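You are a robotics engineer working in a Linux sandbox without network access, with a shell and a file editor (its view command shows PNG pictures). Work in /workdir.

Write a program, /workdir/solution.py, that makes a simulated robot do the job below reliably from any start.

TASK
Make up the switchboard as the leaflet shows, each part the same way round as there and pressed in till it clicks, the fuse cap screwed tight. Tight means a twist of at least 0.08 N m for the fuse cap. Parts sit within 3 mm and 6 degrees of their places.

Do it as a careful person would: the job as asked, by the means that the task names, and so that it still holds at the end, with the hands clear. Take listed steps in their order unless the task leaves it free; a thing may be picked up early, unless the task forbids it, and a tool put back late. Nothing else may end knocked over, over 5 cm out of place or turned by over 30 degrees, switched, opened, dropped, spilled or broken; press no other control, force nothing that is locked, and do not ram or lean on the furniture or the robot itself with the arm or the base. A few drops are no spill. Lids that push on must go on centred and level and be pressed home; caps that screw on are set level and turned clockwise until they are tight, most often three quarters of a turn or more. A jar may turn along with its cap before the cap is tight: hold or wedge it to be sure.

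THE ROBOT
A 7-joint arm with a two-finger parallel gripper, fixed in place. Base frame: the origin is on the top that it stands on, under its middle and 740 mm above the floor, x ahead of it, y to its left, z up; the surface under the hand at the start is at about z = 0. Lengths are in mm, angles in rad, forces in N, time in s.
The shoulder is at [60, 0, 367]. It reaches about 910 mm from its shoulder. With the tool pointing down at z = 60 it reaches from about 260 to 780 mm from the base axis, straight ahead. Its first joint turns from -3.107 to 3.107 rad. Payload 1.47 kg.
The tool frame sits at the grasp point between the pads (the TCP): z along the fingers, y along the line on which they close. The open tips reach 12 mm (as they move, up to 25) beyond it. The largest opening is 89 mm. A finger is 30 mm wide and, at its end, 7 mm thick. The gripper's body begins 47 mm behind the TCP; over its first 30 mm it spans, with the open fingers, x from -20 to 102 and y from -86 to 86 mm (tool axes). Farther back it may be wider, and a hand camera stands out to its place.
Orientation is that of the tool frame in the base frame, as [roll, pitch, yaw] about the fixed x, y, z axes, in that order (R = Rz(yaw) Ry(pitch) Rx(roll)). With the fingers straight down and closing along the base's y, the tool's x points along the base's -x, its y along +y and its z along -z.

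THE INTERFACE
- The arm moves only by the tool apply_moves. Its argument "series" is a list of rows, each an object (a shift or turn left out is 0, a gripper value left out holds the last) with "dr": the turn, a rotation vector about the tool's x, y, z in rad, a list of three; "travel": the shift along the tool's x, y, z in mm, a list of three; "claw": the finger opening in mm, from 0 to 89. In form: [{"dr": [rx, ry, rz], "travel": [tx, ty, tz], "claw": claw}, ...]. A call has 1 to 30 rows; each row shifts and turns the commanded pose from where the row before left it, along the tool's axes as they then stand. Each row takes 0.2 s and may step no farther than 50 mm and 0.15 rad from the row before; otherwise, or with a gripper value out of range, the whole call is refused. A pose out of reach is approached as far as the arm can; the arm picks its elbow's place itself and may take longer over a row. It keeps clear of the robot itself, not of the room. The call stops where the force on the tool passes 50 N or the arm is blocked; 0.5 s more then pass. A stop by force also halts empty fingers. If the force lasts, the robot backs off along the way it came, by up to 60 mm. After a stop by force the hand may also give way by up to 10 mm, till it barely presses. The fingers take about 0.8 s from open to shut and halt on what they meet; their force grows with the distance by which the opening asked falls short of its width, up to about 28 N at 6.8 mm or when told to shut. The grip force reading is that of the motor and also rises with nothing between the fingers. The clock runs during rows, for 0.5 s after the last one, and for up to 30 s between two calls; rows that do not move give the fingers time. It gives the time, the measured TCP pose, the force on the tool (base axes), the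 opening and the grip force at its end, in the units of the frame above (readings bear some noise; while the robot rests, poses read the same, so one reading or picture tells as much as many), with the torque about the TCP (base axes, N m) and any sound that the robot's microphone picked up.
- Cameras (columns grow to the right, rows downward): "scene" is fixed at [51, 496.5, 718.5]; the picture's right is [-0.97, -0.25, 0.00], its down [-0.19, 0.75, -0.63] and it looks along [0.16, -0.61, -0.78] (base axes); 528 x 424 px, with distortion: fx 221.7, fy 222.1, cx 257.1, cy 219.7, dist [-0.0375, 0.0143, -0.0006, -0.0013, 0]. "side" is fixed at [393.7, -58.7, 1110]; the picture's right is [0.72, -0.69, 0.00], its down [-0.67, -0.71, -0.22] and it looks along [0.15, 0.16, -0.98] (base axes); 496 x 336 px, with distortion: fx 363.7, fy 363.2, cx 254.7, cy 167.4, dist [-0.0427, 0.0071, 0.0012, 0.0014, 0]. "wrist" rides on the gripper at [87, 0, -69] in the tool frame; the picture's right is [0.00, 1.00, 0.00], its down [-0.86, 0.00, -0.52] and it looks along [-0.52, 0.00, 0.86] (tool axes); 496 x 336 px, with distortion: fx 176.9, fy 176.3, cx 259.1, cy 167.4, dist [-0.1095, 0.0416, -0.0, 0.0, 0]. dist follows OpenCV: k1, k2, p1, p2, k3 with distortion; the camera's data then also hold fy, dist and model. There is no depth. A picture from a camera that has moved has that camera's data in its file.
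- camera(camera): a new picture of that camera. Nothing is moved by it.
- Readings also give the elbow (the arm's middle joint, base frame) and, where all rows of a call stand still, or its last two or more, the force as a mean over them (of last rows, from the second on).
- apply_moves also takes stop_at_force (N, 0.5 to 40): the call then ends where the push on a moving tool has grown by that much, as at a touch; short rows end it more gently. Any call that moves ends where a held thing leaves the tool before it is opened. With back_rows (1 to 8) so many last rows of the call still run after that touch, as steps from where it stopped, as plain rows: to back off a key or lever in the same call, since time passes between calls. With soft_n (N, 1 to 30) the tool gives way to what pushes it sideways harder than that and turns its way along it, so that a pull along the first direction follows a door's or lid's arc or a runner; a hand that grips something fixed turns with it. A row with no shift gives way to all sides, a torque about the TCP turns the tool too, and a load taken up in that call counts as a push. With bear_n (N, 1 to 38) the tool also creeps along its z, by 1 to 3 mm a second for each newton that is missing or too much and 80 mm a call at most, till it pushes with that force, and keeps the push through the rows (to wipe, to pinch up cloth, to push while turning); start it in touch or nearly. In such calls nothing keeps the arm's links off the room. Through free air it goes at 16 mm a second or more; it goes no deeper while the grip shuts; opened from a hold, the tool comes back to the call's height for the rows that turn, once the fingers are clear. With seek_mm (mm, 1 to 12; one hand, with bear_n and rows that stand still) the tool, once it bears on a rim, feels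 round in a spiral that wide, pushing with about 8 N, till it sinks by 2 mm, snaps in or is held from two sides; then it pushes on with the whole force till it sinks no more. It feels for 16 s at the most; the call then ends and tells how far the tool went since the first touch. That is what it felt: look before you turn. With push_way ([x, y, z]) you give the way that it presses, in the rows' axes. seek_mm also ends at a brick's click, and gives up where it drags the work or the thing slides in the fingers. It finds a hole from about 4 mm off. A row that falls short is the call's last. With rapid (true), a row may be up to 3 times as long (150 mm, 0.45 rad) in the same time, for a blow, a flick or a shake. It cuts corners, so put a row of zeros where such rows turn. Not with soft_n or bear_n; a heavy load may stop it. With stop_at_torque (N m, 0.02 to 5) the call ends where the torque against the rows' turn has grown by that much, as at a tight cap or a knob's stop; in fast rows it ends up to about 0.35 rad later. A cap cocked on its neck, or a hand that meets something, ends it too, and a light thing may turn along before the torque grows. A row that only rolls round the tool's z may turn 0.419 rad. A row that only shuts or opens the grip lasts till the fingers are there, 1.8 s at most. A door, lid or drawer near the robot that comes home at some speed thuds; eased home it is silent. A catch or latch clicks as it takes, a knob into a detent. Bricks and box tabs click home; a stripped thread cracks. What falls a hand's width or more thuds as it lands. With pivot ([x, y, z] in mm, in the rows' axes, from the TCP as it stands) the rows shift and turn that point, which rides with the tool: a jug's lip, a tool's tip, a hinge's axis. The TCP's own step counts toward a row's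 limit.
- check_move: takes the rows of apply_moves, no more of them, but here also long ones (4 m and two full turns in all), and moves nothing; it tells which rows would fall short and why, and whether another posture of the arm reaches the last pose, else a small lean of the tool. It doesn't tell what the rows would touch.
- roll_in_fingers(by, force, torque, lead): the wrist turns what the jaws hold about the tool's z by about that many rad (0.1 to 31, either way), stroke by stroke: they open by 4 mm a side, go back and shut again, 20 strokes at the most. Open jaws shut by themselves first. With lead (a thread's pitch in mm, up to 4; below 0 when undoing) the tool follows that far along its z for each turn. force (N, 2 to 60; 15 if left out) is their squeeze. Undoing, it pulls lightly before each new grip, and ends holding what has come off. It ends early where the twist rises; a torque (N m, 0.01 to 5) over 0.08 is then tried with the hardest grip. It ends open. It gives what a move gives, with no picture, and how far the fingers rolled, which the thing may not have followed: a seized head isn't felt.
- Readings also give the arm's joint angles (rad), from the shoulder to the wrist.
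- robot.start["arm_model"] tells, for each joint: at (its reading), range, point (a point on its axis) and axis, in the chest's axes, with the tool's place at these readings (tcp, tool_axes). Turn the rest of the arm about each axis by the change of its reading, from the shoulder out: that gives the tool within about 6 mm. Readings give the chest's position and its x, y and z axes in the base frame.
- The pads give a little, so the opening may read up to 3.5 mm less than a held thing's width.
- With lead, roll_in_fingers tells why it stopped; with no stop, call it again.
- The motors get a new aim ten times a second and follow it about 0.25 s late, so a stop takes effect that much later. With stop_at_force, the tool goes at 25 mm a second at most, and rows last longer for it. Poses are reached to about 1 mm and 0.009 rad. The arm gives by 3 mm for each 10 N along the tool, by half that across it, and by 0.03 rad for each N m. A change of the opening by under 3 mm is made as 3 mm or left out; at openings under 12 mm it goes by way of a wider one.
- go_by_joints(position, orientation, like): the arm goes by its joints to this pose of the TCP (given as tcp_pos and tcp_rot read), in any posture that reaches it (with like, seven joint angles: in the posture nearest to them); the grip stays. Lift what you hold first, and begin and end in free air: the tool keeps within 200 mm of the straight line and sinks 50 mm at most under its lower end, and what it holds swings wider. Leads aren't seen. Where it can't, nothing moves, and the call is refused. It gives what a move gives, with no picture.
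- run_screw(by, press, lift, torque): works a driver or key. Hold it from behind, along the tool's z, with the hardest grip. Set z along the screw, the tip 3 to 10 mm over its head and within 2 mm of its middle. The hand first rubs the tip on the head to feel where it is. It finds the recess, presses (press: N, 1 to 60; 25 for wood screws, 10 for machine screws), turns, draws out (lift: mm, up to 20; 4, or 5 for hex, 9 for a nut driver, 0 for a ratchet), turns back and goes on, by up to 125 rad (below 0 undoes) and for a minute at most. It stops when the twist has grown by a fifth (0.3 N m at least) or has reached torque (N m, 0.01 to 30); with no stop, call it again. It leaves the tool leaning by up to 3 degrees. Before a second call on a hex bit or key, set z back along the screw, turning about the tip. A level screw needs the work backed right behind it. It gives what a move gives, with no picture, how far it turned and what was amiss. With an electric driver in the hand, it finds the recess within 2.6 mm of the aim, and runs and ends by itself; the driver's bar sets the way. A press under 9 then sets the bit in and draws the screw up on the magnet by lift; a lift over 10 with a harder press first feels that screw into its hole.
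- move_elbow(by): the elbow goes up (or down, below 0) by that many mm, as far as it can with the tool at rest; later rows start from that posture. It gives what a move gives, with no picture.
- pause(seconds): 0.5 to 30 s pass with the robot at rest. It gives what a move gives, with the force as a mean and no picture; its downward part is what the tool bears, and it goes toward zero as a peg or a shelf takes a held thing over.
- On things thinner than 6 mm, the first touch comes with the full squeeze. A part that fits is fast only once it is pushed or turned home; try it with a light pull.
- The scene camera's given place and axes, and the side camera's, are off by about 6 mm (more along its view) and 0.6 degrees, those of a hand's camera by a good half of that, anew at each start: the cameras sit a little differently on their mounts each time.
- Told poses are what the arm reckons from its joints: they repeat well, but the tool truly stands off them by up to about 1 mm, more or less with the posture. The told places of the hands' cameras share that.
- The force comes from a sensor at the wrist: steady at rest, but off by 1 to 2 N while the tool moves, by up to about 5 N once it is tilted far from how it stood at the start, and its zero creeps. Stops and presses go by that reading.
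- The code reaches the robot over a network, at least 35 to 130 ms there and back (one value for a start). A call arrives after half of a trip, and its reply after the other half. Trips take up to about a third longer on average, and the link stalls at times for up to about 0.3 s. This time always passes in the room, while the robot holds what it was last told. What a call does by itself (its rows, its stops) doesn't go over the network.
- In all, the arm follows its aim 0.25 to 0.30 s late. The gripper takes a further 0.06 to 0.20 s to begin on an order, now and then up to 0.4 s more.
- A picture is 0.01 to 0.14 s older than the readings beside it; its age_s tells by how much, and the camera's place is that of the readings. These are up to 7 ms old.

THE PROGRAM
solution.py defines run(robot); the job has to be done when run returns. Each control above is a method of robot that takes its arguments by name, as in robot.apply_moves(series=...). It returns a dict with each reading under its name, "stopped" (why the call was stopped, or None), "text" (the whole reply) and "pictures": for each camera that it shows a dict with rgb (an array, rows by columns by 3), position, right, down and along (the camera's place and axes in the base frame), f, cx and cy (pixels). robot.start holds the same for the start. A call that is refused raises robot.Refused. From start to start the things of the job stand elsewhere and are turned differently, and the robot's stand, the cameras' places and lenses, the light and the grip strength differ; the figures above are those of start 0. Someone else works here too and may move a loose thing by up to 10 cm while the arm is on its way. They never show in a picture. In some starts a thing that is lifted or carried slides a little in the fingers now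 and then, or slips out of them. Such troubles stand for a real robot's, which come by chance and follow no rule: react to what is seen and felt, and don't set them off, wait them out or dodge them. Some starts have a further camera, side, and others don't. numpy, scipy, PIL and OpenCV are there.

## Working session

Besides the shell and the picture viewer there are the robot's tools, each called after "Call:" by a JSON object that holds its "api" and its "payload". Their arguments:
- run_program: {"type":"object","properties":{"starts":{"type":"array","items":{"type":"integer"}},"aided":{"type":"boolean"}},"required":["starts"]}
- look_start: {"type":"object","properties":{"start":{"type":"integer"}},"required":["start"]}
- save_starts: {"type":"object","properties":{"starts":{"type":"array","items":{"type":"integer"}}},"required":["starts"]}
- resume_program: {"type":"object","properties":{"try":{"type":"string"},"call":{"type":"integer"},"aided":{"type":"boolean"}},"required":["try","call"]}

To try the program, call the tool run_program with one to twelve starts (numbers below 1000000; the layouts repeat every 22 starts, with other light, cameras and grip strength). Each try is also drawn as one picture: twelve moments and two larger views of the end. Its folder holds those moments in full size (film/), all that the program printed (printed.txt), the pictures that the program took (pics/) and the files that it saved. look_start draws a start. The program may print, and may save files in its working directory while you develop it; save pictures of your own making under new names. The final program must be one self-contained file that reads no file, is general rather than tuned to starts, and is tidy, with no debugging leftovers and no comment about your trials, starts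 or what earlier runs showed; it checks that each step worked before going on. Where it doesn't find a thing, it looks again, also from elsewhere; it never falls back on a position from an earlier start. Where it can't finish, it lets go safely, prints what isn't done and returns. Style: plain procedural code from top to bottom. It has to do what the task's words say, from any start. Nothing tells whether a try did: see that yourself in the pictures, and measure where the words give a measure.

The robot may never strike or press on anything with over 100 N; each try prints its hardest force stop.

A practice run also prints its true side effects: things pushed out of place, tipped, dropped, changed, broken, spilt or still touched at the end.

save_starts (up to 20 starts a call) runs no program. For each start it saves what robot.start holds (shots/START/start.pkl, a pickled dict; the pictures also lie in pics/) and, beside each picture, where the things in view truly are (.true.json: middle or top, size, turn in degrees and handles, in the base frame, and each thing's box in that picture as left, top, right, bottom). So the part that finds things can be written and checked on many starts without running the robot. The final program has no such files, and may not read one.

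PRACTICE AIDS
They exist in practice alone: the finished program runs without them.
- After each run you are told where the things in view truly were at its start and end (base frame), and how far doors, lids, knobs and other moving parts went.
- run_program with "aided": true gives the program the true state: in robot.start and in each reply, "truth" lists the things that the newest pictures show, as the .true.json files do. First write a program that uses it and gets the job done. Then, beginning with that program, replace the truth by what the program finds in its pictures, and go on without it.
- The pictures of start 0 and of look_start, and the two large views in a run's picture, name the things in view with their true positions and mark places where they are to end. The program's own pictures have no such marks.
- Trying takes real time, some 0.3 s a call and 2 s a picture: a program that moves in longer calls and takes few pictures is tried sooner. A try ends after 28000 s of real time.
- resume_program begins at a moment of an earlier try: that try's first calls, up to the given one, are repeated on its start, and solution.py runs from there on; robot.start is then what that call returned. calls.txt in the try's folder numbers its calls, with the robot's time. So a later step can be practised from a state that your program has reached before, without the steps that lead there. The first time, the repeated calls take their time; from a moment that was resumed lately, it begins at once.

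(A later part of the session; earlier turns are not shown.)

```bash
cd /workdir; cat dev/p4_find.py dev/p5_room.py
```

```text
# ---------------------------------------------------------------- finding the kit and its parts

WORLD = {'things': [], 'fitted': [], 'open': []}
FLOOR = (-640, -400, 640, 330)
RESTS = [turn(v) for v in ((0, 0, 0), (0, np.pi / 2, 0), (0, -np.pi / 2, 0), (np.pi / 2, 0, 0), (-np.pi / 2, 0, 0), (0, np.pi, 0))]
SIZES = {name: 1.3 * cv2.contourArea(np.float32(pieces[0][1])) for name, pieces in SHAPES.items()}
HOMES = {'grid': placed(-255, 127, 19), 'face plate': placed(255, 127, 24)}


def spins(angles):
    return Rotation.from_rotvec(np.outer(angles, UP)).as_matrix()


def find_kit(view):
    """The kit's likeliest pose in a wide view, with how well it matches."""
    view.update(code=colour_codes(view), range=view['free'] * 1500.)
    view['usual'] = CAMERA['suits'].max(0)[view['code']] - 1.2
    patches = [('cream', 0, 0, 57, 100, 60), ('grey', -255, 127, 32, 100, 8), ('gold', 255, 127, 32, 100, 8),
               *[(stuff, x, y, 32, 100, 4) for stuff, x in (('grey', -255), ('gold', 255)) for y in (62, 192)],
               ('mat', 0, 150, 12, 110, 35), ('mat', -270, -50, 12, 100, 50), ('mat', 270, -50, 12, 100, 50),
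               ('wood', 0, -170, 0, 300, 35)]
    model = np.array([(x + a * (2 * u - 1), y + b * (2 * v - 1), z, 0, 0, 1, 1, STUFF[stuff])
                      for stuff, x, y, z, a, b in patches for u in spread(7, 1) for v in spread(b, 20)], np.float32)

    def score(states):
        return likeness(model, states * (1, 1, 0), spins(states[:, 2]), [view])

    spots = np.mgrid[-300:900:22, -800:800:22, 57:58].reshape(3, -1).T.astype(np.float32)
    index, seen = lookup(view, spots)
    pale = cv2.blur(np.float32(CAMERA['suits'][STUFF['cream'], view['code']] > view['usual']), (11, 11))
    spots = spots[seen & (pale.take(index) > .6) & (np.hypot(spots[:, 0], spots[:, 1]) < 850)]
    states = np.array([(x, y, yaw) for x, y, _ in spots for yaw in np.arange(0, 2 * np.pi, .11)]).reshape(-1, 3)
    if not len(states):
        return 0, None
    scores = np.concatenate([score(batch) for batch in np.array_split(states, 1 + len(states) // 2000)])
    match, state = max((climb(score, states[k], (12, 12, .06), 6) for k in np.argsort(-scores)[:8]), key=lambda found: found[0])
    return match, placed(*state[:2], 0, state[2])


def sharpen_kit(kit, views):
    """Moves the kit's pose till the box, the grid and the plate cover their pixels."""
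    rows = [surface('box', 10)] + [surface(name, 7) + np.r_[home[0], np.zeros(5)] for name, home in HOMES.items()]
    model = np.vstack([part[part[:, 5] > -.5] for part in rows]).astype(np.float32)
    for view in views:
        explain(view, [])
    _, state = climb(lambda states: likeness(model, states * (1, 1, 0), spins(states[:, 2]), views),
                     (*kit[0][:2], yaw_of(kit)), (18, 18, .05), 8, 64)
    return placed(*state[:2], 0, state[2])


def set_kit(kit):
    WORLD['kit'] = WORLD['board'] = kit
    WORLD['fixed'] = [('box', kit), ('mat', kit), ('stand', placed()),
                      ('leaflet', chain(kit, (np.array([0., 215, 0]), turn((-np.pi / 6, 0, 0)))))]


def known(but=None):
    """All things whose places are known, as (name, pose)."""
    fitted = [(name, chain(WORLD['board'], place)) for name, place in WORLD['fitted']]
    return WORLD['fixed'] + fitted + [(thing['name'], thing['pose']) for thing in WORLD['things'] if thing is not but]


def height_map(things):
    """The top of what stands at each mm of the kit's frame."""
    heights, slabs = np.zeros((FLOOR[3] - FLOOR[1], FLOOR[2] - FLOOR[0]), np.float32), []
    for name, pose in things:
        if name not in ('leaflet', 'stand'):
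            slabs += [carry(chain(inverse(WORLD['kit']), pose), corners_of(piece)) for piece in SHAPES[name]]
    for corners in sorted(slabs, key=lambda corners: corners[:, 2].max()):
        cv2.fillConvexPoly(heights, cv2.convexHull(np.int32(np.round(corners[:, :2] - FLOOR[:2]))), float(corners[:, 2].max()))
    return heights


def ground_under(heights, points):
    spots = (points[..., :2] - WORLD['kit'][0][:2]) @ WORLD['kit'][1][:2, :2] - FLOOR[:2] + .5
    return heights[spots[..., 1].astype(int).clip(0, heights.shape[0] - 1), spots[..., 0].astype(int).clip(0, heights.shape[1] - 1)]


def resting(name, heights, spots, rotations):
    """The positions at which a part, so turned and with its centre over these spots, touches the ground."""
    hull = np.vstack([surface(name, 7)[:, :3], *[corners_of(piece) for piece in SHAPES[name][:2]]])
    positions = np.c_[spots, np.zeros(len(spots))] - rotations @ centre_of(name)
    points = hull @ rotations.transpose(0, 2, 1) + positions[:, None]
    return positions + np.outer((ground_under(heights, points) - points[..., 2]).max(1), UP)


def best_views(views, point, count):
    """The views that show a point best, and not all from one side."""
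    ring = point + np.array([(0, 0, 10), (18, 0, 0), (-18, 0, 0), (0, 18, 0), (0, -18, 0)], np.float32)
    worth = [lookup(view, ring)[1].mean() ** 2 * (eye_of(view)[0] - point)[2] / np.linalg.norm(eye_of(view)[0] - point) ** 2.5
             for view in views]
    return [views[k] for k in np.argsort(worth)[::-1][:count] if worth[k] > .25 * max(worth)]


def strange_spots(views, heights, margin):
    """Places where something unexplained stands in all the views that show them, largest first."""
    x, y = np.mgrid[-490 - margin:490 + margin:2.5, -240 - margin:212 + margin:2.5]
    points = carry(WORLD['kit'], np.stack([x, y, 0 * x], -1))
    points[..., 2] = ground_under(heights, points) + 7
    points, strange, weight = points.astype(np.float32), 0, 1e-3
    made = CAMERA['suits'][:STUFF['glass']].max(0)
    for view in views:
        index, seen = lookup(view, points)
        sight = eye_of(view)[0] - points
        worth = seen * (250 * sight[..., 2] / (sight ** 2).sum(-1)) ** 3
        strange, weight = strange + worth * (made[view['code']] > view['usual'] + .3).take(index), weight + worth
    solid = (ndimage.uniform_filter(strange / weight, 3) > .65) & (weight > .15)
    inner = ndimage.gaussian_filter(ndimage.distance_transform_edt(solid), 1.5)
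    spots = []
    while inner.max() > .9 and len(spots) < 40:
        peak = np.unravel_index(inner.argmax(), inner.shape)
        apart_by = np.hypot(x - x[peak], y - y[peak])
        mass = inner ** 2 * (apart_by < 20)
        spots.append(np.tensordot(mass, points, 2) / mass.sum())
        inner[apart_by < 16 + 3 * inner[peak]] = 0
    return spots


def settle(name, views, heights, spot, rotation, play=(4, 4, .2, .2, .2), rounds=6, gap=5):
    """Improves a guess at how a part lies. Returns its likeness and pose."""
    def poses(states):
        rotations = Rotation.from_rotvec(states[:, 2:]).as_matrix() @ rotation
        return resting(name, heights, states[:, :2], rotations), rotations

    def score(states):
        positions, rotations = poses(states)
        return likeness(surface(name, gap), positions, rotations, views) - 15 * (positions + rotations @ centre_of(name))[:, 2]

    _, state = climb(score, (*spot[:2], 0, 0, 0), play, rounds, 80)
    positions, rotations = poses(state[None])
    return likeness_at(name, (positions[0], rotations[0]), views), (positions[0], rotations[0])


def guesses(names, views, heights, spot):
    """The likeliest ways in which parts of these names could lie at a spot, as (likeness, pose, name)."""
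    ring = 36 * spins(np.arange(16) * np.pi / 8)[:, :, 0]
    slope = np.cross(ground_under(heights, spot + ring).clip(0, 14) @ ring, UP)
    lies = [(np.eye(3), rest) for rest in RESTS]
    if np.linalg.norm(slope) > 500:
        lies += [(turn(slope / np.linalg.norm(slope) * angle), RESTS[0]) for angle in (.4, .8)]
    rough, shifts = [], np.tile([(0, 0, 0), (6, 0, 0), (-6, 0, 0), (0, 6, 0), (0, -6, 0)], (16, 1))
    for name, (k, (tip, rest)) in itertools.product(names, enumerate(lies)):
        if name not in ROUND or k not in (2, 3, 4, 5):
            rotations = np.repeat(tip @ spins(np.arange(16) * np.pi / 8) @ rest, 5, 0)
            along = rotations[:, :, 0] * np.tile((0, 9, -9, 18, -18), 16)[:, None]
            spots = (spot + (along if name.endswith('bar') else shifts))[:, :2]
            scores = likeness(surface(name, 7), resting(name, heights, spots, rotations), rotations, views)
            rough.append((scores.max() + (200 if k == 0 else 0), name, spots[scores.argmax()], rotations[scores.argmax()]))
    found = [(*settle(name, views, heights, start, rotation), name)
             for _, name, start, rotation in sorted(rough, key=lambda guess: -guess[0])[:7]]
    return sorted(found, key=lambda guess: -guess[0])


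def look_alikes(name):
    """The shifts and turns after which a part looks nearly the same."""
    if name.endswith('bar'):
        return [placed(x) for x in (0, -10.5, 10.5)]
    count = 4 if name in ('fan regulator', 'socket', 'charger') else 2 if name.endswith(('switch', 'push')) else 1
    return [placed(yaw=2 * np.pi * k / count) for k in range(count)]


def polish(name, views, heights, rough):
    """The exact pose of a part that lies about so, its marks the right way round, and how well it matches."""
    if name in ROUND and rough[1][2, 2] < 0:
        rough = chain(rough, (2 * centre_of(name), RESTS[5]))
    fits = []
    for pose in [chain(rough, change) for change in look_alikes(name)]:
        if tilt_of(pose) < .25:
            level = turn(UP * yaw_of(pose))
            flat = resting(name, heights, carry(pose, centre_of(name))[None, :2], level[None])[0], level
            fits.append(align(views, name, flat, (3, 3, .2, .01, .01, 3)))
        if tilt_of(pose) > .1:
            fit, share = align(views, name, pose, (3, 3, 1, 2, 2, 3), rounds=12)
            fits.append((fit, share - .03))
    return max(fits, key=lambda fit: fit[1])


def likeness_at(name, pose, views):
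    return likeness(surface(name, 2), pose[0][None], pose[1][None], views)[0]


def identify(views, heights, spot, expected=None):
    """What could lie at a spot: for each likely name, how well it matches and its pose."""
    names = sorted(set(WORLD['open']) - set(FRAMES))
    found = guesses(names, views, heights, spot) if views and names else []
    fits = [(expected['name'], *polish(expected['name'], views, heights, expected['pose']))] if expected and found else []
    for match, rough, name in found:
        if match > max(.1 * SIZES[name], .7 * found[0][0]) and not any(
                share > .72 and SIZES[other] == SIZES[name] for other, _, share in fits):
            fits.append((name, *polish(name, views, heights, rough)))
    if not fits:
        return {}
    first, pose, _ = max(fits, key=lambda fit: fit[2] + .5 * likeness_at(*fit[:2], views) / max(found[0][0], 1))
    for name in names:
        if name != first and SIZES[name] == SIZES[first] and likeness_at(name, pose, views) > .65 * likeness_at(first, pose, views):
            fits.append((name, *polish(name, views, heights, pose)))
    matches, options = [likeness_at(name, pose, views) for name, pose, _ in fits], {}
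    for (name, pose, share), match in zip(fits, matches):
        quality = share + .3 * min(match / SIZES[name], 1.5) + .5 * match / max(*matches, found[0][0], 1)
        if share > .4 and quality > options.get(name, (1.15,))[0]:
            options[name] = quality, pose
    return options


def assign():
    """Gives each thing the name that suits it, so that no name is used more often than it is wanted."""
    things, names = WORLD['things'], WORLD['open']
    table = np.array([[thing['options'].get(name, (0,))[0] for name in names] for thing in things]).reshape(len(things), len(names))
    WORLD['things'] = []
    for row, column in zip(*optimize.linear_sum_assignment(table, maximize=True)):
        if table[row, column] > 0:
            thing = things[row]
            if thing.get('name') != names[column]:
                thing.update(name=names[column], pose=thing['options'][names[column]][1])
            WORLD['things'].append(thing)


def add_thing(options):
    """Enters a thing, unless a better match already stands in its place."""
    name = max(options, key=lambda name: options[name][0])
    new = {'name': name, 'pose': options[name][1], 'options': options}
    for thing in WORLD['things']:
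        if thing['name'] not in FRAMES and np.linalg.norm(middle_of(thing) - middle_of(new)) < 17:
            if max(quality for quality, _ in thing['options'].values()) < options[name][0]:
                thing.update(new)
            return
    WORLD['things'].append(new)


def middle_of(thing):
    return carry(thing['pose'], centre_of(thing['name']))


def discover(views, margin=0):
    """Enters the parts that the views show and that are not yet known. Returns the spots that stay unexplained."""
    for view in views:
        explain(view, known())
    heights, left = height_map(known()), []
    for spot in strange_spots(views, heights, margin):
        inside = [depth_in(piece, carry(inverse(thing['pose']), [spot]))[0] > -8
                  for thing in WORLD['things'] if thing['name'] not in FRAMES for piece in SHAPES[thing['name']]]
        if not any(inside):
            options = identify(best_views(views, spot, 3), heights, spot)
            if options:
                add_thing(options)
            else:
                left.append(spot)
    assign()
    return left

# ---------------------------------------------------------------- reach and room

ARM = {}
STEERED = [0, 1, 3, 4, 5, 6]


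def read_arm(start):
    model, chest = start['arm_model'], (np.array(start['chest position']), np.array(start['chest axes']).T)
    axes, limits = np.array(model['axis']) @ chest[1].T, np.array(model['range']) + (.08, -.08)
    limits[3, 0] = .6
    ARM.update(at=np.array(model['at']), limits=limits, points=carry(chest, model['point']),
               axes=axes / np.linalg.norm(axes, axis=1)[:, None],
               tool=chain(chest, (np.array(model['tcp']), Rotation.from_matrix(np.array(model['tool_axes']).T).as_matrix())))


def forward(joints):
    """The tool's pose at these joint angles, and a point on each joint's axis and its direction."""
    link, points, axes = placed(), [], []
    for point, axis, angle in zip(ARM['points'], ARM['axes'], joints - ARM['at']):
        points.append(link[1] @ point + link[0])
        axes.append(link[1] @ axis)
        rotation = turn(axis * angle)
        link = chain(link, (point - rotation @ point, rotation))
    return chain(link, ARM['tool']), np.array(points), np.array(axes)


def bearing(point):
    """The direction in which a point lies from the shoulder, and how far out."""
    x, y = (point - ARM['points'][0])[:2]
    return np.arctan2(y, x), np.hypot(x, y)


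def joints_for(pose, seed=None):
    """Joint angles with the elbow straight up that bring the tool to a pose, or None."""
    position, axes = pose
    if seed is None:
        way, spin = bearing(position - 167 * axes[:, 2])[0], np.arctan2(axes[1, 0] + axes[0, 1], axes[0, 0] - axes[1, 1])
        seed = way, .2, 0, 1.8, 0, 1.2, (way - spin + np.pi) % (2 * np.pi) - np.pi
    joints = np.array(seed, float)
    for _ in range(25):
        tool, points, ways = forward(joints)
        miss = np.r_[(position - tool[0]) / 300, cv2.Rodrigues(axes @ tool[1].T)[0].ravel()]
        if np.linalg.norm(miss) < 1e-3:
            return joints
        slopes = np.vstack([np.cross(ways, tool[0] - points).T / 300, ways.T])[:, STEERED]
        step = np.linalg.solve(slopes.T @ slopes + 1e-3 * np.eye(6), slopes.T @ miss)
        joints[STEERED] += step * min(1, .5 / abs(step).max())
        joints = joints.clip(*ARM['limits'].T)
    return None


def own_boxes(name):
    """Boxes that enclose a shape, each as rows of its three axes, its centre and its half sizes."""
    if (name, 'boxes') not in MODELS:
        boxes = []
        for _, outline, low, high in SHAPES[name]:
            centre, half = (*outline.mean(0), (low + high) / 2), np.r_[np.ptp(outline, axis=0), high - low] / 2
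            if len(outline) > 8:
                boxes += [np.vstack([turn(UP * k * np.pi / 4), centre, half * (1, .42, 1)]) for k in range(4)]
            elif high - low > .6:
                boxes.append(np.vstack([np.eye(3), centre, half]))
        MODELS[name, 'boxes'] = np.array(boxes)
    return MODELS[name, 'boxes']


def solids(things):
    """The enclosing boxes of (name, pose) pairs."""
    rows = []
    for name, pose in things:
        boxes = own_boxes(name).copy()
        boxes[:, :4] = boxes[:, :4] @ pose[1].T
        boxes[:, 3] += pose[0]
        rows.append(boxes)
    return np.concatenate(rows)


def hand(tool, opening):
    return solids(fingers(tool, opening) + [('palm', tool)])


def obstacles(but=None):
    return solids(known(but) + [('table', placed())])


def gaps(ours, theirs, shifts, enough=12.):
    """The least distance between two sets of boxes for each shift of the first: at most enough, below 0 where they meet."""
    offsets = np.einsum('jak,ijk->ija', theirs[:, :3], ours[:, None, 3] - theirs[:, 3])
    distances = (abs(offsets) - theirs[:, 4]).max(2) - np.linalg.norm(ours[:, 4], axis=1)[:, None]
    rows, columns = np.nonzero(distances < enough + np.linalg.norm(shifts, axis=1).max())
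    a, b = ours[rows], theirs[columns]
    ways = np.concatenate([a[:, :3], b[:, :3], np.cross(a[:, :3, None], b[:, None, :3]).reshape(-1, 9, 3)], 1)
    lengths = np.linalg.norm(ways, axis=2, keepdims=True)
    ways = np.where(lengths > 1e-3, ways / (lengths + 1e-9), a[:, :1])
    spans = sum(abs(ways @ box[:, :3].transpose(0, 2, 1)) @ box[:, 4, :, None] for box in (a, b))
    return (abs(ways @ (a - b)[:, 3, :, None] + ways @ shifts.T) - spans).max(1).min(0, initial=enough)


def gap(ours, theirs, enough=12.):
    return gaps(ours, theirs, np.zeros((1, 3)), enough)[0]


def view_pose(target, distance, spin=0.):
    """Joint angles from which the wrist camera looks at a point, or None."""
    way = bearing(target)[0]
    for lean in (0, .2, -.2, .4, -.4, .6, -.6, .8, 1.):
        axes = turn(UP * way) @ turn((0, -lean, 0)) @ down(spin)
        tool = target - axes @ ((87, 0, -69) + distance * np.array([-.24, 0, .97])), axes
        joints = joints_for(tool)
        if joints is not None and joints[3] > .7 and np.hypot(*tool[0][:2]) > 230:
            if not WORLD.get('kit') or gap(hand(tool, 89), obstacles(), 25) > 20:
                return joints
    return None
```

```bash
cd /workdir; cat dev/p6_grips.py dev/p7_move.py
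```

```text
# ---------------------------------------------------------------- choosing grips

STANDOFF = 50
SLIDES = np.array([(side, 0, depth) for side in range(-14, 15, 2) for depth in np.arange(-7, 13, 1.25)])


def size_of(name):
    """The size of the piece by which a part is gripped."""
    return np.ptp(corners_of(SHAPES[name][0]), axis=0)


def grip_at(width, yaw, x, y, tips, lean=0.):
    """A grip from above, the fingertips at that height: the tool's pose on the part, and the width."""
    axes = turn((0, lean, 0)) @ down(yaw)
    return (np.array([x, y, tips]) - axes[:, 2] * fingertip(width), axes), width


def fitting_grips(name):
    """The grips in which a part can be fitted, each after its cost."""
    width, ends = size_of(name)[1], (0, np.pi)
    if name == 'grid':
        return [(0, *grip_at(50, yaw + np.pi / 2, 0, -34, 3)) for yaw in ends] + [(3, *grip_at(width, yaw, 70, 0, 3)) for yaw in ends]
    if name == 'face plate':
        return [(abs(x) / 60 + 5 * abs(lean), *grip_at(width, yaw, x, 0, 2 + 15 * abs(lean), lean))
                for yaw in ends for x in (-72, -60, 0, 60, 72) for lean in (0, -.12, .12, -.24, .24)]
    if name.endswith('bar'):
        return [(abs(x) / 10, *grip_at(width, yaw, x, 0, 5)) for yaw in ends for x in (0, -8, 8)]
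    if name in ROUND:
        return [(0, *grip_at(width, yaw, 0, 0, 25 if name == 'fuse' else 4)) for yaw in np.arange(12) * np.pi / 6]
    return [(abs(x) / 20, *grip_at(width, yaw, x, 0, 24.5)) for yaw in ends for x in (0, 5, -5)]


def lowest_lift(place, grip, width, others):
    """How far above its place a held part must stay, for the hand to clear what is there."""
    lifts = np.arange(-1.5, 20, .5)
    room = np.minimum(*[gaps(hand(chain(place, grip), opening), others, np.outer(lifts, UP)) for opening in (width - 1.5, width + 7)])
    return lifts[room > .4].min(initial=99)


def room_for(thing, tool, width, others, shifts):
    """For each shift of a grip: how much room the fingers have at their best opening, and that opening."""
    own, openings = solids([(thing['name'], thing['pose'])]), np.minimum(width + np.array([28, 17, 10, 6]), 88)
    rooms = np.array([np.minimum(gaps(hand(tool, opening), others, shifts), gaps(hand(tool, opening), own, shifts) - 1)
                      for opening in openings]).round(1)
    return np.minimum(rooms.max(0), gaps(hand(tool, width), others, shifts) + .5), openings[rooms.clip(None, 6).argmax(0)]


def way_in(thing, tool, width, part, others, least=1.3):
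    """How the hand gets to a grip and away with the part: a plan with its cost, or None."""
    (room,), (opening,) = room_for(thing, tool, width, others, np.zeros((1, 3)))
    joints = joints_for(tool) if room > least else None
    for way in (UP - tool[1][:, 2], -tool[1][:, 2]) if joints is not None else ():
        way = way / np.linalg.norm(way)
        hover = joints_for(shifted(tool, way * STANDOFF), joints)
        path = np.outer((0, 10, 20, 35, STANDOFF), way)
        hand_gaps, part_gaps = (gaps(ours, others, path) for ours in (hand(tool, opening), solids([(thing['name'], part)])))
        if hover is not None and abs(hover - joints).max() < .6 and hand_gaps.min() > least - .5 and part_gaps.min() > min(part_gaps[0], 0) - .5:
            tried = sum(distance < 10 and angle < .2 for distance, angle in (apart(tool, old) for old in thing.get('tried', [])))
            cost = .3 * max(4 - room, 0) + 2 * tried + 3 * max(.8 - joints[3], joints[3] - 2.95, 0)
            return {'cost': cost, 'tool': tool, 'width': width, 'opening': opening, 'way': way, 'hover': hover}
    return None


def fitting_plan(thing, place):
    """The best way to pick a part up so that it can be fitted at once, or None."""
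    name, others, plans = thing['name'], obstacles(thing), []
    for cost, grip, width in fitting_grips(name):
        plan = way_in(thing, chain(thing['pose'], grip), width, thing['pose'], others)
        for spin in same_turns(name)[::2 if name in ROUND else 1] if plan else ():
            goal = chain(WORLD['board'], chain(place, placed(yaw=spin)))
            if name in ROUND and abs(chain(goal, grip)[1][:, 0] @ WORLD['board'][1][:, 0]) < .95:
                continue
            joints = joints_for(chain(shifted(goal, UP * 20), grip))
            if joints is not None:
                extra = .25 * lowest_lift(goal, grip, width, others) + .1 * abs(joints[6]) + .1 * abs(plan['hover'][6])
                plans.append({**plan, 'cost': plan['cost'] + cost + extra, 'grip': grip, 'spin': spin})
    return min((plan for plan in plans if plan['cost'] < 12), key=lambda plan: plan['cost'], default=None)


def approaches(thing):
    """The ways to come at a part: cost, the tool's axes on the part, width, and the turn that closing gives the part."""
    name, upward, ways = thing['name'], thing['pose'][1][2], []
    size = size_of(name)
    closings, skews = list(zip(np.eye(3)[:2], size)), (0, -.2, .2, -.4, .4)
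    if name in ROUND and abs(upward[2]) > .8:
        closings, skews = [(axes[0], size[0]) for axes in spins(np.arange(12) * np.pi / 12)], (0,)
    elif name in ROUND:
        closings = [(np.cross(upward, UP) / np.hypot(*upward[:2]), size[0]), (UP, size[2])]
    for (closing, width), sign, lean, skew in itertools.product(closings, (1, -1), np.arange(-7, 8) * .16, skews):
        if abs(closing @ upward) < .87 and width < 65:
            along = (closing @ upward) * closing - upward
            along = turn(closing * lean) @ along / np.linalg.norm(along)
            ways.append((along @ upward + 1 + 2.5 * abs(skew), np.c_[np.cross(sign * closing, along), sign * closing, along], width, skew))
    return sorted(ways, key=lambda way: way[0])


def hold_costs(name, axes):
    """For each slide of the fingertips from the middle of a part: a cost that grows as the pads cover less of it."""
    size = size_of(name) * np.where(abs(axes[:, 1]) > .9, 0, 1)
    if name in ROUND and not axes[2, 1]:
        size = size * UP
    patch = (np.array(list(itertools.product(*[spread(length, 1) for length in size]))) - .5) * size @ axes
    inside = np.minimum(15 - abs(patch[:, 0] - SLIDES[:, :1]), SLIDES[:, 2:] - patch[:, 2])
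    covered = ((inside + .5) / 6.5).clip(0, 1).sum(1)
    return 4 / np.sqrt(covered + 1e-3) + .01 * np.hypot(SLIDES[:, 0], SLIDES[:, 2] - 9)


def rests_for(name, axes):
    """The ways in which a part may be let go over flat ground, as (cost, pose over the origin)."""
    rests, closing = [], axes[:, 1]
    lies = RESTS[:5] if name not in ROUND or closing[2] else [RESTS[0], turn(closing * np.pi / 2), turn(-closing * np.pi / 2)]
    for k, lie in enumerate(lies):
        tool = lie @ axes
        for tip in (0, .1, .2, .35, .5)[:1 if k else 5 if name in ROUND else 3] if abs(tool[2, 1]) < .1 and tool[2, 2] < .2 else ():
            rotation = turn(-tool[:, 1] * tip * np.sign(tool[2, 0])) @ lie
            position = -rotation @ centre_of(name) * (1, 1, 0) - UP * (corners_in(name) @ rotation[2]).min()
            rests.append((4 * (k > 0) + 2 * tip + (1 + rotation[2] @ axes[:, 2]) / 2, (position, rotation)))
    return rests


def free_spots(thing):
    """Flat, clear places at an easy reach, the handiest first."""
    heights, spots = height_map(known(thing)), []
    patch = np.c_[np.mgrid[-44:45:4, -44:45:4].reshape(2, -1).T, np.zeros(23 * 23)]
    patch = patch[np.linalg.norm(patch, axis=1) < 45]
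    for x, y in itertools.product(range(-380, 381, 20), (-230, -200, -165, -68, -30, 10, 130)):
        spot = carry(WORLD['kit'], (x, y, 0))
        ground, reach = ground_under(heights, spot + patch), bearing(spot)[1]
        if np.ptp(ground) < .5 and ground[0] < 13 and 330 < reach < 620:
            cost = abs(reach - 460) + .3 * np.linalg.norm(spot - thing['pose'][0]) + .2 * (ground_under(heights, spot + 2 * patch) > 20).sum()
            spots.append((cost, spot + UP * ground[0]))
    return [spot for _, spot in sorted(spots, key=lambda spot: spot[0])]


def set_down_plan(thing, grip, width, rest, spots, others, most=1.2):
    """Where a held part can be set down in this rest: the part's pose there and the joint angles above it, or None."""
    for spot in spots[:8]:
        heading = yaw_of(chain(rest, grip))
        for spin in (0, .8, -.8, 1.57, -1.57, 2.3, -2.3):
            part = chain(placed(*spot, bearing(spot)[0] + spin - heading), rest)
            plan = way_in({'name': thing['name'], 'pose': part}, chain(part, grip), width, part, others, 1.3 if most < 2 else .3)
            if plan and plan['cost'] < most:
                return {**plan, 'part': part, 'ground': spot[2]}
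    return None


def staging_plan(thing):
    """The best way to pick a part up so that it can be set down handier, upright if that can be, or None."""
    name, others, spots, best = thing['name'], obstacles(thing), free_spots(thing), {'cost': 14}
    middle, table = middle_of(thing), solids([('table', placed())])
    for cost, axes, width, skew in approaches(thing):
        costs = cost + hold_costs(name, axes)
        grip = corners_of(SHAPES[name][0]).mean(0) - axes[:, 2] * fingertip(width), axes
        part = chain((middle, turn(UP * skew)), shifted(thing['pose'], -middle))
        tool, rests = chain(part, grip), rests_for(name, axes)
        if not rests or costs.min() + min(extra for extra, _ in rests) > best['cost'] - .1 or joints_for(tool) is None:
            continue
        room, _ = room_for(thing, tool, width, others, SLIDES @ tool[1].T)
        for extra, rest in rests if room.max() > 1.3 else ():
            low = chain(rest, grip)
            clear = gaps(hand(low, width), table, SLIDES @ low[1].T) > 2.5
            totals = np.where(clear & (room > 1.3), costs + extra + .3 * (4 - room).clip(0), 99)
            k = totals.argmin()
            slid = shifted(grip, axes @ SLIDES[k])
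            plan = way_in(thing, chain(part, slid), width, part, others) if totals[k] < best['cost'] else None
            if plan and plan['cost'] + costs[k] + extra < best['cost'] and set_down_plan(thing, slid, width, rest, spots, others):
                best = {**plan, 'cost': plan['cost'] + costs[k] + extra, 'grip': slid, 'rest': rest}
    return best if 'rest' in best else None

# ---------------------------------------------------------------- moving

NOW = {'held': None, 'clicks': 0}
STIFFNESS = 3.3


def note(reply):
    NOW.update(tool=(np.array(reply['tcp_pos']), Rotation.from_euler('xyz', reply['tcp_rot']).as_matrix()),
               joints=np.array(reply['joint angles']), force=np.array(reply['force']), opening=reply['opening'],
               stopped=reply['stopped'], clicks=NOW['clicks'] + any(sound in reply['text'] for sound in ('snap', 'click')))
    log_reply(reply)  # dev
    return reply


def act(rows, **options):
    return note(NOW['robot'].apply_moves(series=rows, **options))


def set_opening(opening):
    act([{'claw': float(np.clip(opening, 0, 89))}, {}])


def slide(goal, step=40, **options):
    """Moves the tool straight to a pose. Tells whether it got there unhindered."""
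    position, axes = NOW['tool']
    twist, shift = turn_of(axes.T @ goal[1]), goal[0] - position
    count = min(int(max(np.linalg.norm(shift) / step, np.linalg.norm(twist) / .12)) + 1, 29)
    act([{'dr': list(twist / count), 'travel': list(shift / count @ axes @ turn(twist * k / count))} for k in range(count)] + [{}], **options)
    return not NOW['stopped'] and apart(NOW['tool'], goal)[0] < 3


def reach(goal):
    """Moves the tool to a pose and takes out what it misses it by."""
    for _ in range(3):
        distance, angle = apart(NOW['tool'], goal)
        if distance > .3 or angle > .004:
            slide(goal)


def touch_down(depth):
    """Lowers the tool slowly by so much. Tells whether it met something."""
    slide(shifted(NOW['tool'], -UP * depth), 1.2, stop_at_force=3)
    return bool(NOW['stopped'])


def press(lowest, limit):
    """Pushes down step by step, giving way sideways, till a click, the force limit or the lowest height. Tells whether it clicked."""
    zero, clicks, load = NOW['force'], NOW['clicks'], np.zeros(3)
    for _ in range(30):
        left = NOW['tool'][0][2] - lowest
        if NOW['clicks'] > clicks or load[2] > limit or left < .4:
            break
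        act([{'travel': list(np.r_[.1 * load[:2], -min(left + .3, 1.8 if load[2] > 4 else 3.5)] @ NOW['tool'][1])}, {}])
        load = NOW['force'] - zero
        log('~%.1f/%.0f,%.0f,%.0f' % (NOW['tool'][0][2] - lowest, *load), end=' ')  # dev
    NOW['depth'] = NOW['tool'][0][2]
    if load[2] > 3:
        act([{'travel': list(UP * load[2] / STIFFNESS @ NOW['tool'][1])}])
    log('click' if NOW['clicks'] > clicks else 'no click')  # dev
    return NOW['clicks'] > clicks


def holding():
    return NOW['held'] is not None and abs(NOW['opening'] - NOW['width']) < 3.5


def held_pose(tool=None):
    return chain(tool or NOW['tool'], inverse(NOW['grip']))


def spare_room(route):
    """By how much the hand and its load keep clearer than need be of all things, along a route of joint angles."""
    path = np.vstack([np.linspace(a, b, 3 + int(abs(b - a).max() * 7)) for a, b in zip(route, route[1:])])
    tools, others = [forward(joints)[0] for joints in path], obstacles(NOW['held'])
    loads = [[(NOW['held']['name'], held_pose(tool))] if NOW['held'] else [] for tool in tools]
    room = np.array([gap(solids(fingers(tool, NOW['opening']) + [('palm', tool)] + load), others, 45) for tool, load in zip(tools, loads)])
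    need = [room[end] - 2 + .15 * np.linalg.norm([tool[0] - tools[end][0] for tool in tools], axis=1) for end in (0, -1)]
    return (room - np.minimum(np.minimum(*need), 42)).min()


def swing(joints, halvings=3):
    """Goes to these joint angles in one joint move, or in several if that is refused."""
    position, axes = forward(joints)[0]
    try:
        note(NOW['robot'].go_by_joints(position=list(position), orientation=list(Rotation.from_matrix(axes).as_euler('xyz')),
                                       like=list(joints)))
    except NOW['robot'].Refused:
        log('refused', NOW['joints'].round(2), joints.round(2), sys.exc_info()[1])  # dev
        if not halvings:
            raise
        swing((NOW['joints'] + joints) / 2, halvings - 1)
        swing(joints, halvings - 1)


def fly(goal):
    """Goes to these joint angles, over all that is in the way. Ends early if what the hand holds slips out."""
    start, raised, best = NOW['joints'], -np.eye(7)[1], (-np.inf, None)
    for stops in ([], *[[(start + goal) / 2 + raised * by] for by in (.2, .4)],
                  *[[start + raised * by, goal + raised * by] for by in (.2, .4, .7)]):
        if best[0] < 0:
            best = max(best, (spare_room([start, *stops, goal]), stops), key=lambda option: option[0])
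    log('fly %d %.0f' % (len(best[1]), best[0]), end=' ')  # dev
    for joints in [*best[1], goal]:
        if holding() or not NOW['held']:
            swing(joints)


def snapshot():
    act([{}])
    picture = NOW['robot'].camera(camera='wrist')['pictures']['wrist']  # final
    reply = NOW['robot'].camera(camera='wrist'); picture = reply['pictures']['wrist']; log_picture(picture, reply)  # dev
    if 'gain' not in CAMERA:
        learn_colours(np.median(picture['rgb'][305:330, 200:320].reshape(-1, 3), 0) / (138, 133, 123))
    return view_from(picture, NOW['tool'], NOW['opening'])


def tour(targets):
    """Views of (point, distance, spin) targets, as far as they can be had."""
    views = []
    for target, distance, spin in targets:
        joints = view_pose(np.array(target, float), distance, spin)
        if joints is not None:
            if WORLD.get('kit'):
                fly(joints)
            else:
                swing(joints)
            views.append(snapshot())
    return views
```

```bash
cd /workdir; cat dev/p8_look.py dev/p9_job.py
```

```text
# ---------------------------------------------------------------- looking

ROUNDS = ((0, 140), (-260, 100), (-380, -60), (-200, -90), (0, -140), (200, -90), (380, -60), (260, 100))
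LEVEL = (20, 20, .01, .01, .01, 10)


def locate_kit():
    """Finds the kit and measures the box. Returns the close views that were taken."""
    for target in ((430, 0, 0), (350, -300, 0), (350, 300, 0), (100, -450, 0), (100, 450, 0)):
        wide = tour([(target, 540, 0)])
        match, kit = find_kit(wide[0]) if wide else (0, None)
        log('kit match', match)  # dev
        if match > 35:
            set_kit(kit)
            views = tour([(kit[0] + UP * 40, 260, spin) for spin in (-1.5, 0, 1.5)])
            (kit,), share = fit_edges(views, [(edges_of('box'), sharpen_kit(kit, wide + views), 1)], (8, 6, 4, 2), LEVEL, True)
            log('box share', share, kit[0], yaw_of(kit))  # dev
            if share > .5:
                floor = carry(kit, [(x, y, 15) for x in range(-70, 71, 10) for y in (-30, -22, 22, 30)])
                learn_colours(np.mean([np.median(pixels(view['rgb'], project(eye_of(view), floor)), 0) for view in views], 0)
                              / (200, 193, 173))
                set_kit(kit)
                return views
            CAMERA['error'] = np.zeros(6)
    raise RuntimeError('the kit was not found')


def locate_frame(thing, views):
    """Measures where the grid or the plate lies, searching round its last place if need be. Tells whether it was found."""
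    name, start = thing['name'], thing['pose']
    model = surface(name, 5)[surface(name, 5)[:, 5] > .5]
    for view in views:
        explain(view, known(thing))

    def score(states):
        return likeness(model, np.c_[states[:, :2], np.full(len(states), start[0][2])], spins(states[:, 2]), views)

    for play in (0, 25, 70):
        _, state = climb(score, (*start[0][:2], yaw_of(start)), (play, play, play / 250), play // 5, 160)
        rough = placed(*state[:2], start[0][2], state[2])
        (pose,), share = fit_edges(views, [(edges_of(name), rough, 0)], (4, 3, 2, 1.5), (10, 10, 3, 1, 1, 5) if play else LEVEL)
        log(name, 'play', play, 'share %.2f' % share)  # dev
        if share > .55:
            thing['pose'] = pose
            return True
    return False


def look_closer(spots):
    """Takes two more looks at each spot and enters what is there, while parts are missing."""
    for spot in spots:
        if len(WORLD['things']) < len(WORLD['open']):
            log('closer', carry(inverse(WORLD['kit']), spot).round())  # dev
            discover(tour([(spot, 210, spin) for spin in (-.8, .8)]), 120)


def survey():
    """Finds the kit and all its parts, and calibrates the camera on the way."""
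    views = locate_kit()
    views += tour([(carry(WORLD['kit'], (x, y, 25)), 290, 0) for x, y in ROUNDS])
    for name, home in (*HOMES.items(), ('fuse', placed(0, 150, 12))):
        pose = chain(WORLD['kit'], home)
        WORLD['things'].append({'name': name, 'pose': pose, 'options': {name: (9 if name in FRAMES else 1.2, pose)}})
    frames = [thing for thing in WORLD['things'][:2] if locate_frame(thing, views)]
    poses, _ = fit_edges(views, [(edges_of('box'), WORLD['kit'], 1)] + [(edges_of(thing['name']), thing['pose'], 1) for thing in frames],
                         (4, 3, 2, 1.5), LEVEL, True)
    set_kit(poses[0])
    for thing, pose in zip(frames, poses[1:]):
        thing['pose'] = pose
    look_closer(discover(views)[:5])
    log_world()  # dev


def forget(thing):
    WORLD['things'] = [other for other in WORLD['things'] if other is not thing]


def review(views):
    """Forgets the parts that the views show to be gone, and enters the new ones. Returns the unexplained spots."""
    for thing in [thing for thing in WORLD['things'] if thing['name'] not in (*FRAMES, 'fuse')]:
        close = [view for view in views if np.linalg.norm(eye_of(view)[0] - middle_of(thing)) < 330]
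        for view in close:
            explain(view, known(thing))
        close = [view for view in close if lookup(view, carry(thing['pose'], corners_in(thing['name'])))[1].mean() > .7]
        if close and likeness_at(thing['name'], thing['pose'], close) < .1 * SIZES[thing['name']]:
            log('gone', thing['name'])  # dev
            forget(thing)
    return discover(views, 120)


def named(name):
    return [thing for thing in WORLD['things'] if thing['name'] == name]


def hunt(name):
    """Looks for a part, first where one was last missed, then all over."""
    log('hunt', name)  # dev
    near = NOW.pop('missed', None)
    rounds = [[(carry(WORLD['kit'], (x, y, 25)), 290, spin) for x, y in ((0, 0), *ROUNDS)] for spin in (0, 1.2)]
    rounds.append([(carry(WORLD['kit'], (x, y, 0)), 330, 0) for x, y in ((-500, 150), (-500, -200), (-250, -280), (0, -280),
                                                                         (250, -280), (500, -200), (500, 150))])
    if near is not None:
        rounds.insert(0, [((*near[:2], 25), 300, spin) for spin in (-1.3, 0, 1.3)])
    for targets in rounds:
        left = review(tour(targets))
        if not named(name):
            look_closer(left[:4])
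        if named(name):
            return
    raise RuntimeError('the %s was not found' % name)


def inspect(thing, view):
    """Measures a loose part anew and checks what it is. Tells whether it is still known under its name."""
    name, before = thing['name'], thing['pose']
    if name in FRAMES:
        return locate_frame(thing, [view]) or locate_frame(thing, tour([(before[0], 320, spin) for spin in (-1, 1)]))
    explain(view, known(thing))
    heights = height_map(known(thing))
    if name == 'fuse' and tilt_of(before) < .1:
        pose, share = align([view], name, before, (2, 2, .01, .3, .3, .01))
        options = {name: (1 + share, pose)} if share > .2 else {}
    else:
        options = identify([view], heights, middle_of(thing), thing)
    log('inspect', name, {k: round(float(v[0]), 2) for k, v in options.items()})  # dev
    if not options:
        NOW['missed'] = before[0]
        forget(thing)
        return False
    thing.update(options=options, name=None)
    assign()
    if thing['name'] == name:
        thing['pose'] = min((chain(thing['pose'], placed(yaw=spin)) for spin in same_turns(name)), key=lambda pose: apart(pose, before)[1])
        log_truth(name, thing['pose'], before)  # dev
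    elif not thing['name']:
        NOW['missed'] = before[0]
    return thing['name'] == name


def hide(view, things):
    """Masks what these things cover in a view."""
    if things:
        view['free'] = view['free'] & ~ndimage.binary_dilation(trace(eye_of(view), things)[1], iterations=3)


def measure_board(view):
    """Measures the board's place by its topmost frame."""
    name, place = [('box', placed()), *[part for part in WORLD['fitted'] if part[0] in FRAMES]][-1]
    if name == 'grid':
        hide(view, [(other, chain(WORLD['board'], spot)) for other, spot in WORLD['fitted'][3:]])
    if NOW['held']:
        hide(view, [(NOW['held']['name'], held_pose())])
    (pose,), share = fit_edges([view], [(edges_of(name), chain(WORLD['board'], place), int(name == 'box'))],
                               (3, 2, 1.5), (1, 1, .01, .01, .01, 1))
    log('board %.2f' % share, (chain(inverse(WORLD['kit']), chain(pose, inverse(place)))[0][:2]).round(1), '%.2f' % np.degrees(yaw_of(pose) - yaw_of(WORLD['kit'])), end=' ')  # dev
    if share > .4:
        WORLD['board'] = chain(pose, inverse(place))


def measure_grip(view):
    """Measures how the part sits in the fingers. Tells whether it could be made out."""
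    name, start, axes = NOW['held']['name'], held_pose(), NOW['tool'][1]
    explain(view, [])
    if name in FRAMES:
        (pose,), share = fit_edges([view], [(edges_of(name), start, 0)], (8, 5, 3, 2, 1.5), (3, 3, 2, 5, 5, 1))
    else:
        pose, share = align([view], name, start, (2, .5, 1, .2, 1, .3), axes)
        for slip in (4, 8) if share < .65 else ():
            slid, better = align([view], name, shifted(start, -UP * slip), (4, .5, 4, .2, 4, .3), axes, 12)
            if better > share + .08:
                pose, share = slid, better
    log('grip %.2f' % share, (axes.T @ (pose[0] - start[0])).round(1), np.degrees(axes.T @ turn_of(pose[1] @ start[1].T)).round(1), end=' ')  # dev
    if share > .35:
        NOW['grip'] = chain(inverse(pose), NOW['tool'])
    return share > .35

# ---------------------------------------------------------------- handling

def release(extra):
    NOW['held'] = None
    set_opening(NOW['width'] + extra)


def check_hold():
    """Tells whether the part is still in the fingers; if not, it has to be looked for."""
    if NOW['held'] and not holding():
        log('LOST', NOW['held']['name'], NOW['opening'])  # dev
        NOW['missed'] = NOW['tool'][0]
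        forget(NOW['held'])
        release(20)
    return NOW['held'] is not None


def grasp(thing, plan):
    """From above a part, takes hold of it and lifts it. Tells whether that worked."""
    tool, back = plan['tool'], shifted(plan['tool'], plan['way'] * STANDOFF)
    if apart(NOW['tool'], back)[0] > 2:
        slide(back)
    arrived = slide(tool, 5, stop_at_force=6) or apart(NOW['tool'], tool)[0] < 2
    if arrived:
        set_opening(0)
    log('grasp', arrived, (NOW['tool'][0] - tool[0]).round(1), NOW['opening'], 'of %.1f' % plan['width'])  # dev
    if not arrived or abs(NOW['opening'] - plan['width']) > 3:
        thing.setdefault('tried', []).append(tool)
        set_opening(plan['opening'])
        slide(back)
        return False
    NOW.update(held=thing, width=NOW['opening'], grip=chain(plan['grip'], chain(inverse(tool), NOW['tool'])))
    slide(back, 25)
    return check_hold()


def set_down(rest):
    """Sets the held part on a free spot, in this rest."""
    thing = NOW['held']
    plan = set_down_plan(thing, NOW['grip'], NOW['width'], rest, free_spots(thing), obstacles(thing), np.inf)
    if plan is None:
        raise RuntimeError('no room was found to set the %s down' % thing['name'])
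    fly(plan['hover'])
    if check_hold():
        measure_grip(snapshot())
        part = held_pose(plan['tool'])
        height = carry(part, corners_in(thing['name']))[:, 2].min() - carry(plan['part'], corners_in(thing['name']))[:, 2].min()
        slide(shifted(plan['tool'], UP * (5 - min(height, 0))))
        touch_down(9)
        log('set down', (NOW['tool'][0] - plan['tool'][0]).round(1), NOW['stopped'])  # dev
        part = held_pose()
        thing['pose'] = placed(*part[0][:2], plan['ground'], yaw_of(part)) if tilt_of(part) < .65 else part
        release(14)
        slide(shifted(NOW['tool'], plan['way'] * STANDOFF))
        inspect(thing, snapshot())


def take(name, place):
    """One try at getting a part into a grip in which it can be fitted. Returns that grip's plan, or None."""
    if not named(name):
        hunt(name)
    plans = [(fitting_plan(thing, place), thing) for thing in named(name)]
    plan, thing = min(plans, key=lambda pair: pair[0]['cost'] if pair[0] else 20 + tilt_of(pair[1]['pose']))
    if name not in FRAMES and (not plan or plan['cost'] > 4):
        plan = staging_plan(thing) or plan
    if not plan:
        views = tour([(middle_of(thing), 230, spin) for spin in (-1, 1)])
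        if not views or not inspect(thing, views[0]):
            NOW['missed'] = thing['pose'][0]
        return None
    log('take', name, 'stage' if 'rest' in plan else 'fit', 'cost %.1f lean %d open %d' % (plan['cost'], np.degrees(np.arccos(-plan['tool'][1][2, 2].clip(-1, 1))), plan['opening']))  # dev
    before = thing['pose']
    fly(plan['hover'])
    set_opening(plan['opening'])
    if not inspect(thing, snapshot()):
        return None
    change = chain(thing['pose'], inverse(before))
    tool = chain(change, plan['tool'])
    distance, angle = apart(tool, plan['tool'])
    fresh = distance < 8 and angle < .2 and way_in(thing, tool, plan['width'], chain(tool, inverse(plan['grip'])), obstacles(thing), .5)
    if not fresh or not grasp(thing, {**plan, 'tool': tool, 'way': fresh['way']}):
        return None
    if 'rest' in plan:
        set_down(plan['rest'])
        return None
    return plan


# ---------------------------------------------------------------- fitting

STEPS = [('neutral bar', -50, 0, 16), ('earth bar', 50, 0, 16), ('grid', 0, 0, 52),
         ('lamp', -82.25, 34, 43), ('fuse holder', -58.75, 34, 43),
         *[('light switch', x, 34, 43) for x in (-35.25, -11.75, 11.75)], ('bell push', 35.25, 34, 43), ('fan regulator', 70.5, 34, 43),
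         ('socket', -70.5, -34, 43), ('socket', 0, -34, 43), ('charger', 70.5, -34, 43),
         ('power switch', -35.25, -34, 43), ('power switch', 35.25, -34, 43),
         ('face plate', 0, 0, 65.5), ('fuse', -58.75, 34, 56), ('knob', 70.5, 34, 75), ('fuse cap', -58.75, 34, 76)]
# How far above its seat a part first meets what takes it; 22 for the modules.
ENTRIES = {'neutral bar': 1.5, 'earth bar': 1.5, 'grid': 5, 'face plate': 12, 'fuse': 23, 'knob': 8, 'fuse cap': 12}
NUDGES = [(0, 0), (0, .9), (0, -.9), (.9, 0), (-.9, 0)]


def lift_of(seat):
    return held_pose()[0][2] - seat[0][2]


def thumb(name, seat, limit):
    """Presses a part home with the fingertips. Tells whether it clicked, or was found to be home."""
    narrow = size_of(name)[0] < 25 and name not in ROUND
    opening, top = 20 if name == 'fan regulator' else 0, 31 if name == 'fan regulator' else corners_in(name)[:, 2].max()
    spot = carry(seat, (0, 0, top + fingertip(opening))) + WORLD['board'][1] @ ((4, -6, 0) if narrow else (0, 0, 0))
    axes = max((WORLD['board'][1] @ down(yaw) for yaw in (0, np.pi)), key=lambda axes: axes[:, 0] @ NOW['tool'][1][:, 0])
    if apart(NOW['tool'], (spot, axes))[1] > .5:
        fly(min((joints for joints in (joints_for((spot + UP * 45, WORLD['board'][1] @ down(yaw))) for yaw in (0, np.pi))
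                 if joints is not None), key=lambda joints: abs(joints[6] - NOW['joints'][6])))
        axes = max((WORLD['board'][1] @ down(yaw) for yaw in (0, np.pi)), key=lambda axes: axes[:, 0] @ NOW['tool'][1][:, 0])
    set_opening(opening)
    reach((spot + UP * (NOW['lift'] + 4), axes))
    touch_down(NOW['lift'] + 7)
    log('thumb', end=' ')  # dev
    clicked = press(spot[2] - 3, limit)
    NOW['lift'] = NOW['depth'] - spot[2]
    slide((spot + UP * 45, axes))
    log('thumb lift %.1f' % NOW['lift'])  # dev
    return NOW['lift'] < (1.8 if clicked else .5)


def screw_cap():
    """Turns the cap, which rests on its holder, till it is tight. Tells whether it got tight."""
    act([{}] * 4, bear_n=4)
    for _ in range(3):
        reply = note(NOW['robot'].roll_in_fingers(by=12, force=20, torque=.14, lead=1))
        log(reply['text'][-200:], NOW['tool'][0])  # dev
        if 'torque asked for' in (reply['stopped'] or ''):
            return True
    return False


def lead_in(name, seat):
    """Brings the held part into its place, as far as the fingers may go. Tells whether it is in, and whether it clicked."""
    entry, others = ENTRIES.get(name, 22), obstacles(NOW['held'])
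    floor = lowest_lift(seat, NOW['grip'], NOW['width'], others)
    for nudge in NUDGES:
        goal = chain(shifted(seat, seat[1] @ (*nudge, 0)), NOW['grip'])
        reach(shifted(goal, UP * (entry + 2.5)))
        if not check_hold():
            break
        log('floor %.1f' % floor, end=' ')  # dev
        met = touch_down(min(entry + 2.5 - floor, 16 if name == 'fuse cap' else 8))
        log('probe %.1f' % lift_of(seat), met, end=' ')  # dev
        if met and lift_of(seat) > max(entry - 2.5, floor + 1.5) and not name.endswith('bar'):
            act([{}] * 2, bear_n=4, seek_mm=3)
            log('seek %.1f' % lift_of(seat), (seat[1].T @ (held_pose()[0] - seat[0]))[:2].round(1), end=' ')  # dev
            if lift_of(seat) > max(entry - 2.5, floor + 1.5):
                slide(shifted(NOW['tool'], UP * 5))
                continue
        if name in (*FRAMES, 'fuse cap'):
            return True, False
        clicked = press(goal[0][2] + floor, 24)
        NOW['lift'] = NOW['depth'] - goal[0][2]
        if clicked or not name.endswith('bar'):
            return True, clicked
        slide(shifted(NOW['tool'], UP * 5))
    return False, False


def put_in(place):
    """Fits the held part at its place on the board. Tells whether it is home."""
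    thing = NOW['held']
    name, hover = thing['name'], UP * max(ENTRIES.get(thing['name'], 22) + 25, 80 - place[0][2])
    fly(joints_for(chain(shifted(chain(WORLD['board'], place), hover), NOW['grip'])))
    if not check_hold():
        return False
    view = snapshot()
    measure_grip(view)
    if name not in FRAMES:
        measure_board(view)
    seat = chain(WORLD['board'], place)
    entered, clicked = lead_in(name, seat)
    if not entered:
        slide(shifted(NOW['tool'], hover))
        if check_hold():
            set_down(placed())
        return False
    thing['pose'], NOW['lift'] = held_pose(), NOW['lift'] if clicked else lift_of(seat)
    home = screw_cap() if name == 'fuse cap' else clicked and NOW['lift'] < 2.5
    release(7)
    slide(shifted(NOW['tool'], UP * 35))
    return home or name != 'fuse cap' and any(thumb(name, seat, limit) for limit in (26, 36))


def fit(name, place):
    """Gets a part of this name home at its place, trying anew after a mishap."""
    for _ in range(14):
        plan = take(name, place)
        thing = NOW['held']
        if plan and put_in(chain(place, placed(yaw=plan['spin']))):
            forget(thing)
            WORLD['open'].remove(name)
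            WORLD['fitted'].append((name, place))
            if name.endswith('bar') or name in FRAMES or name == 'power switch':
                slide(shifted(NOW['tool'], UP * 40))
                measure_board(snapshot())
            log_fitted(name, place)  # dev
            return
    raise RuntimeError('the %s did not go home' % name)


def withdraw():
    """Sets down what the hand still holds and takes the hand clear."""
    try:
        if holding():
            set_down(placed())
    except RuntimeError:
        slide(shifted(NOW['tool'], -UP * 200), 8, stop_at_force=4)
        release(14)
    slide(shifted(NOW['tool'], -NOW['tool'][1][:, 2] * 80))


def run(robot):
    NOW['robot'] = robot
    note(robot.start)
    read_arm(robot.start)  # final
    if 'arm_model' in robot.start: read_arm(robot.start)  # dev
    WORLD['open'] = [name for name, *_ in STEPS]
    try:
        survey()  # final
        for name, *spot in STEPS:  # final
        if not resume(robot):  # dev
            survey()  # dev
        for name, *spot in STEPS[len(WORLD['fitted']):]:  # dev
            log_step(name)  # dev
            fit(name, placed(*spot))
    except (RuntimeError, robot.Refused) as trouble:
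        print('Stopped: %s. Not fitted: %s.' % (trouble, ', '.join(WORLD['open'])))
    withdraw()
    log_end()  # dev
```

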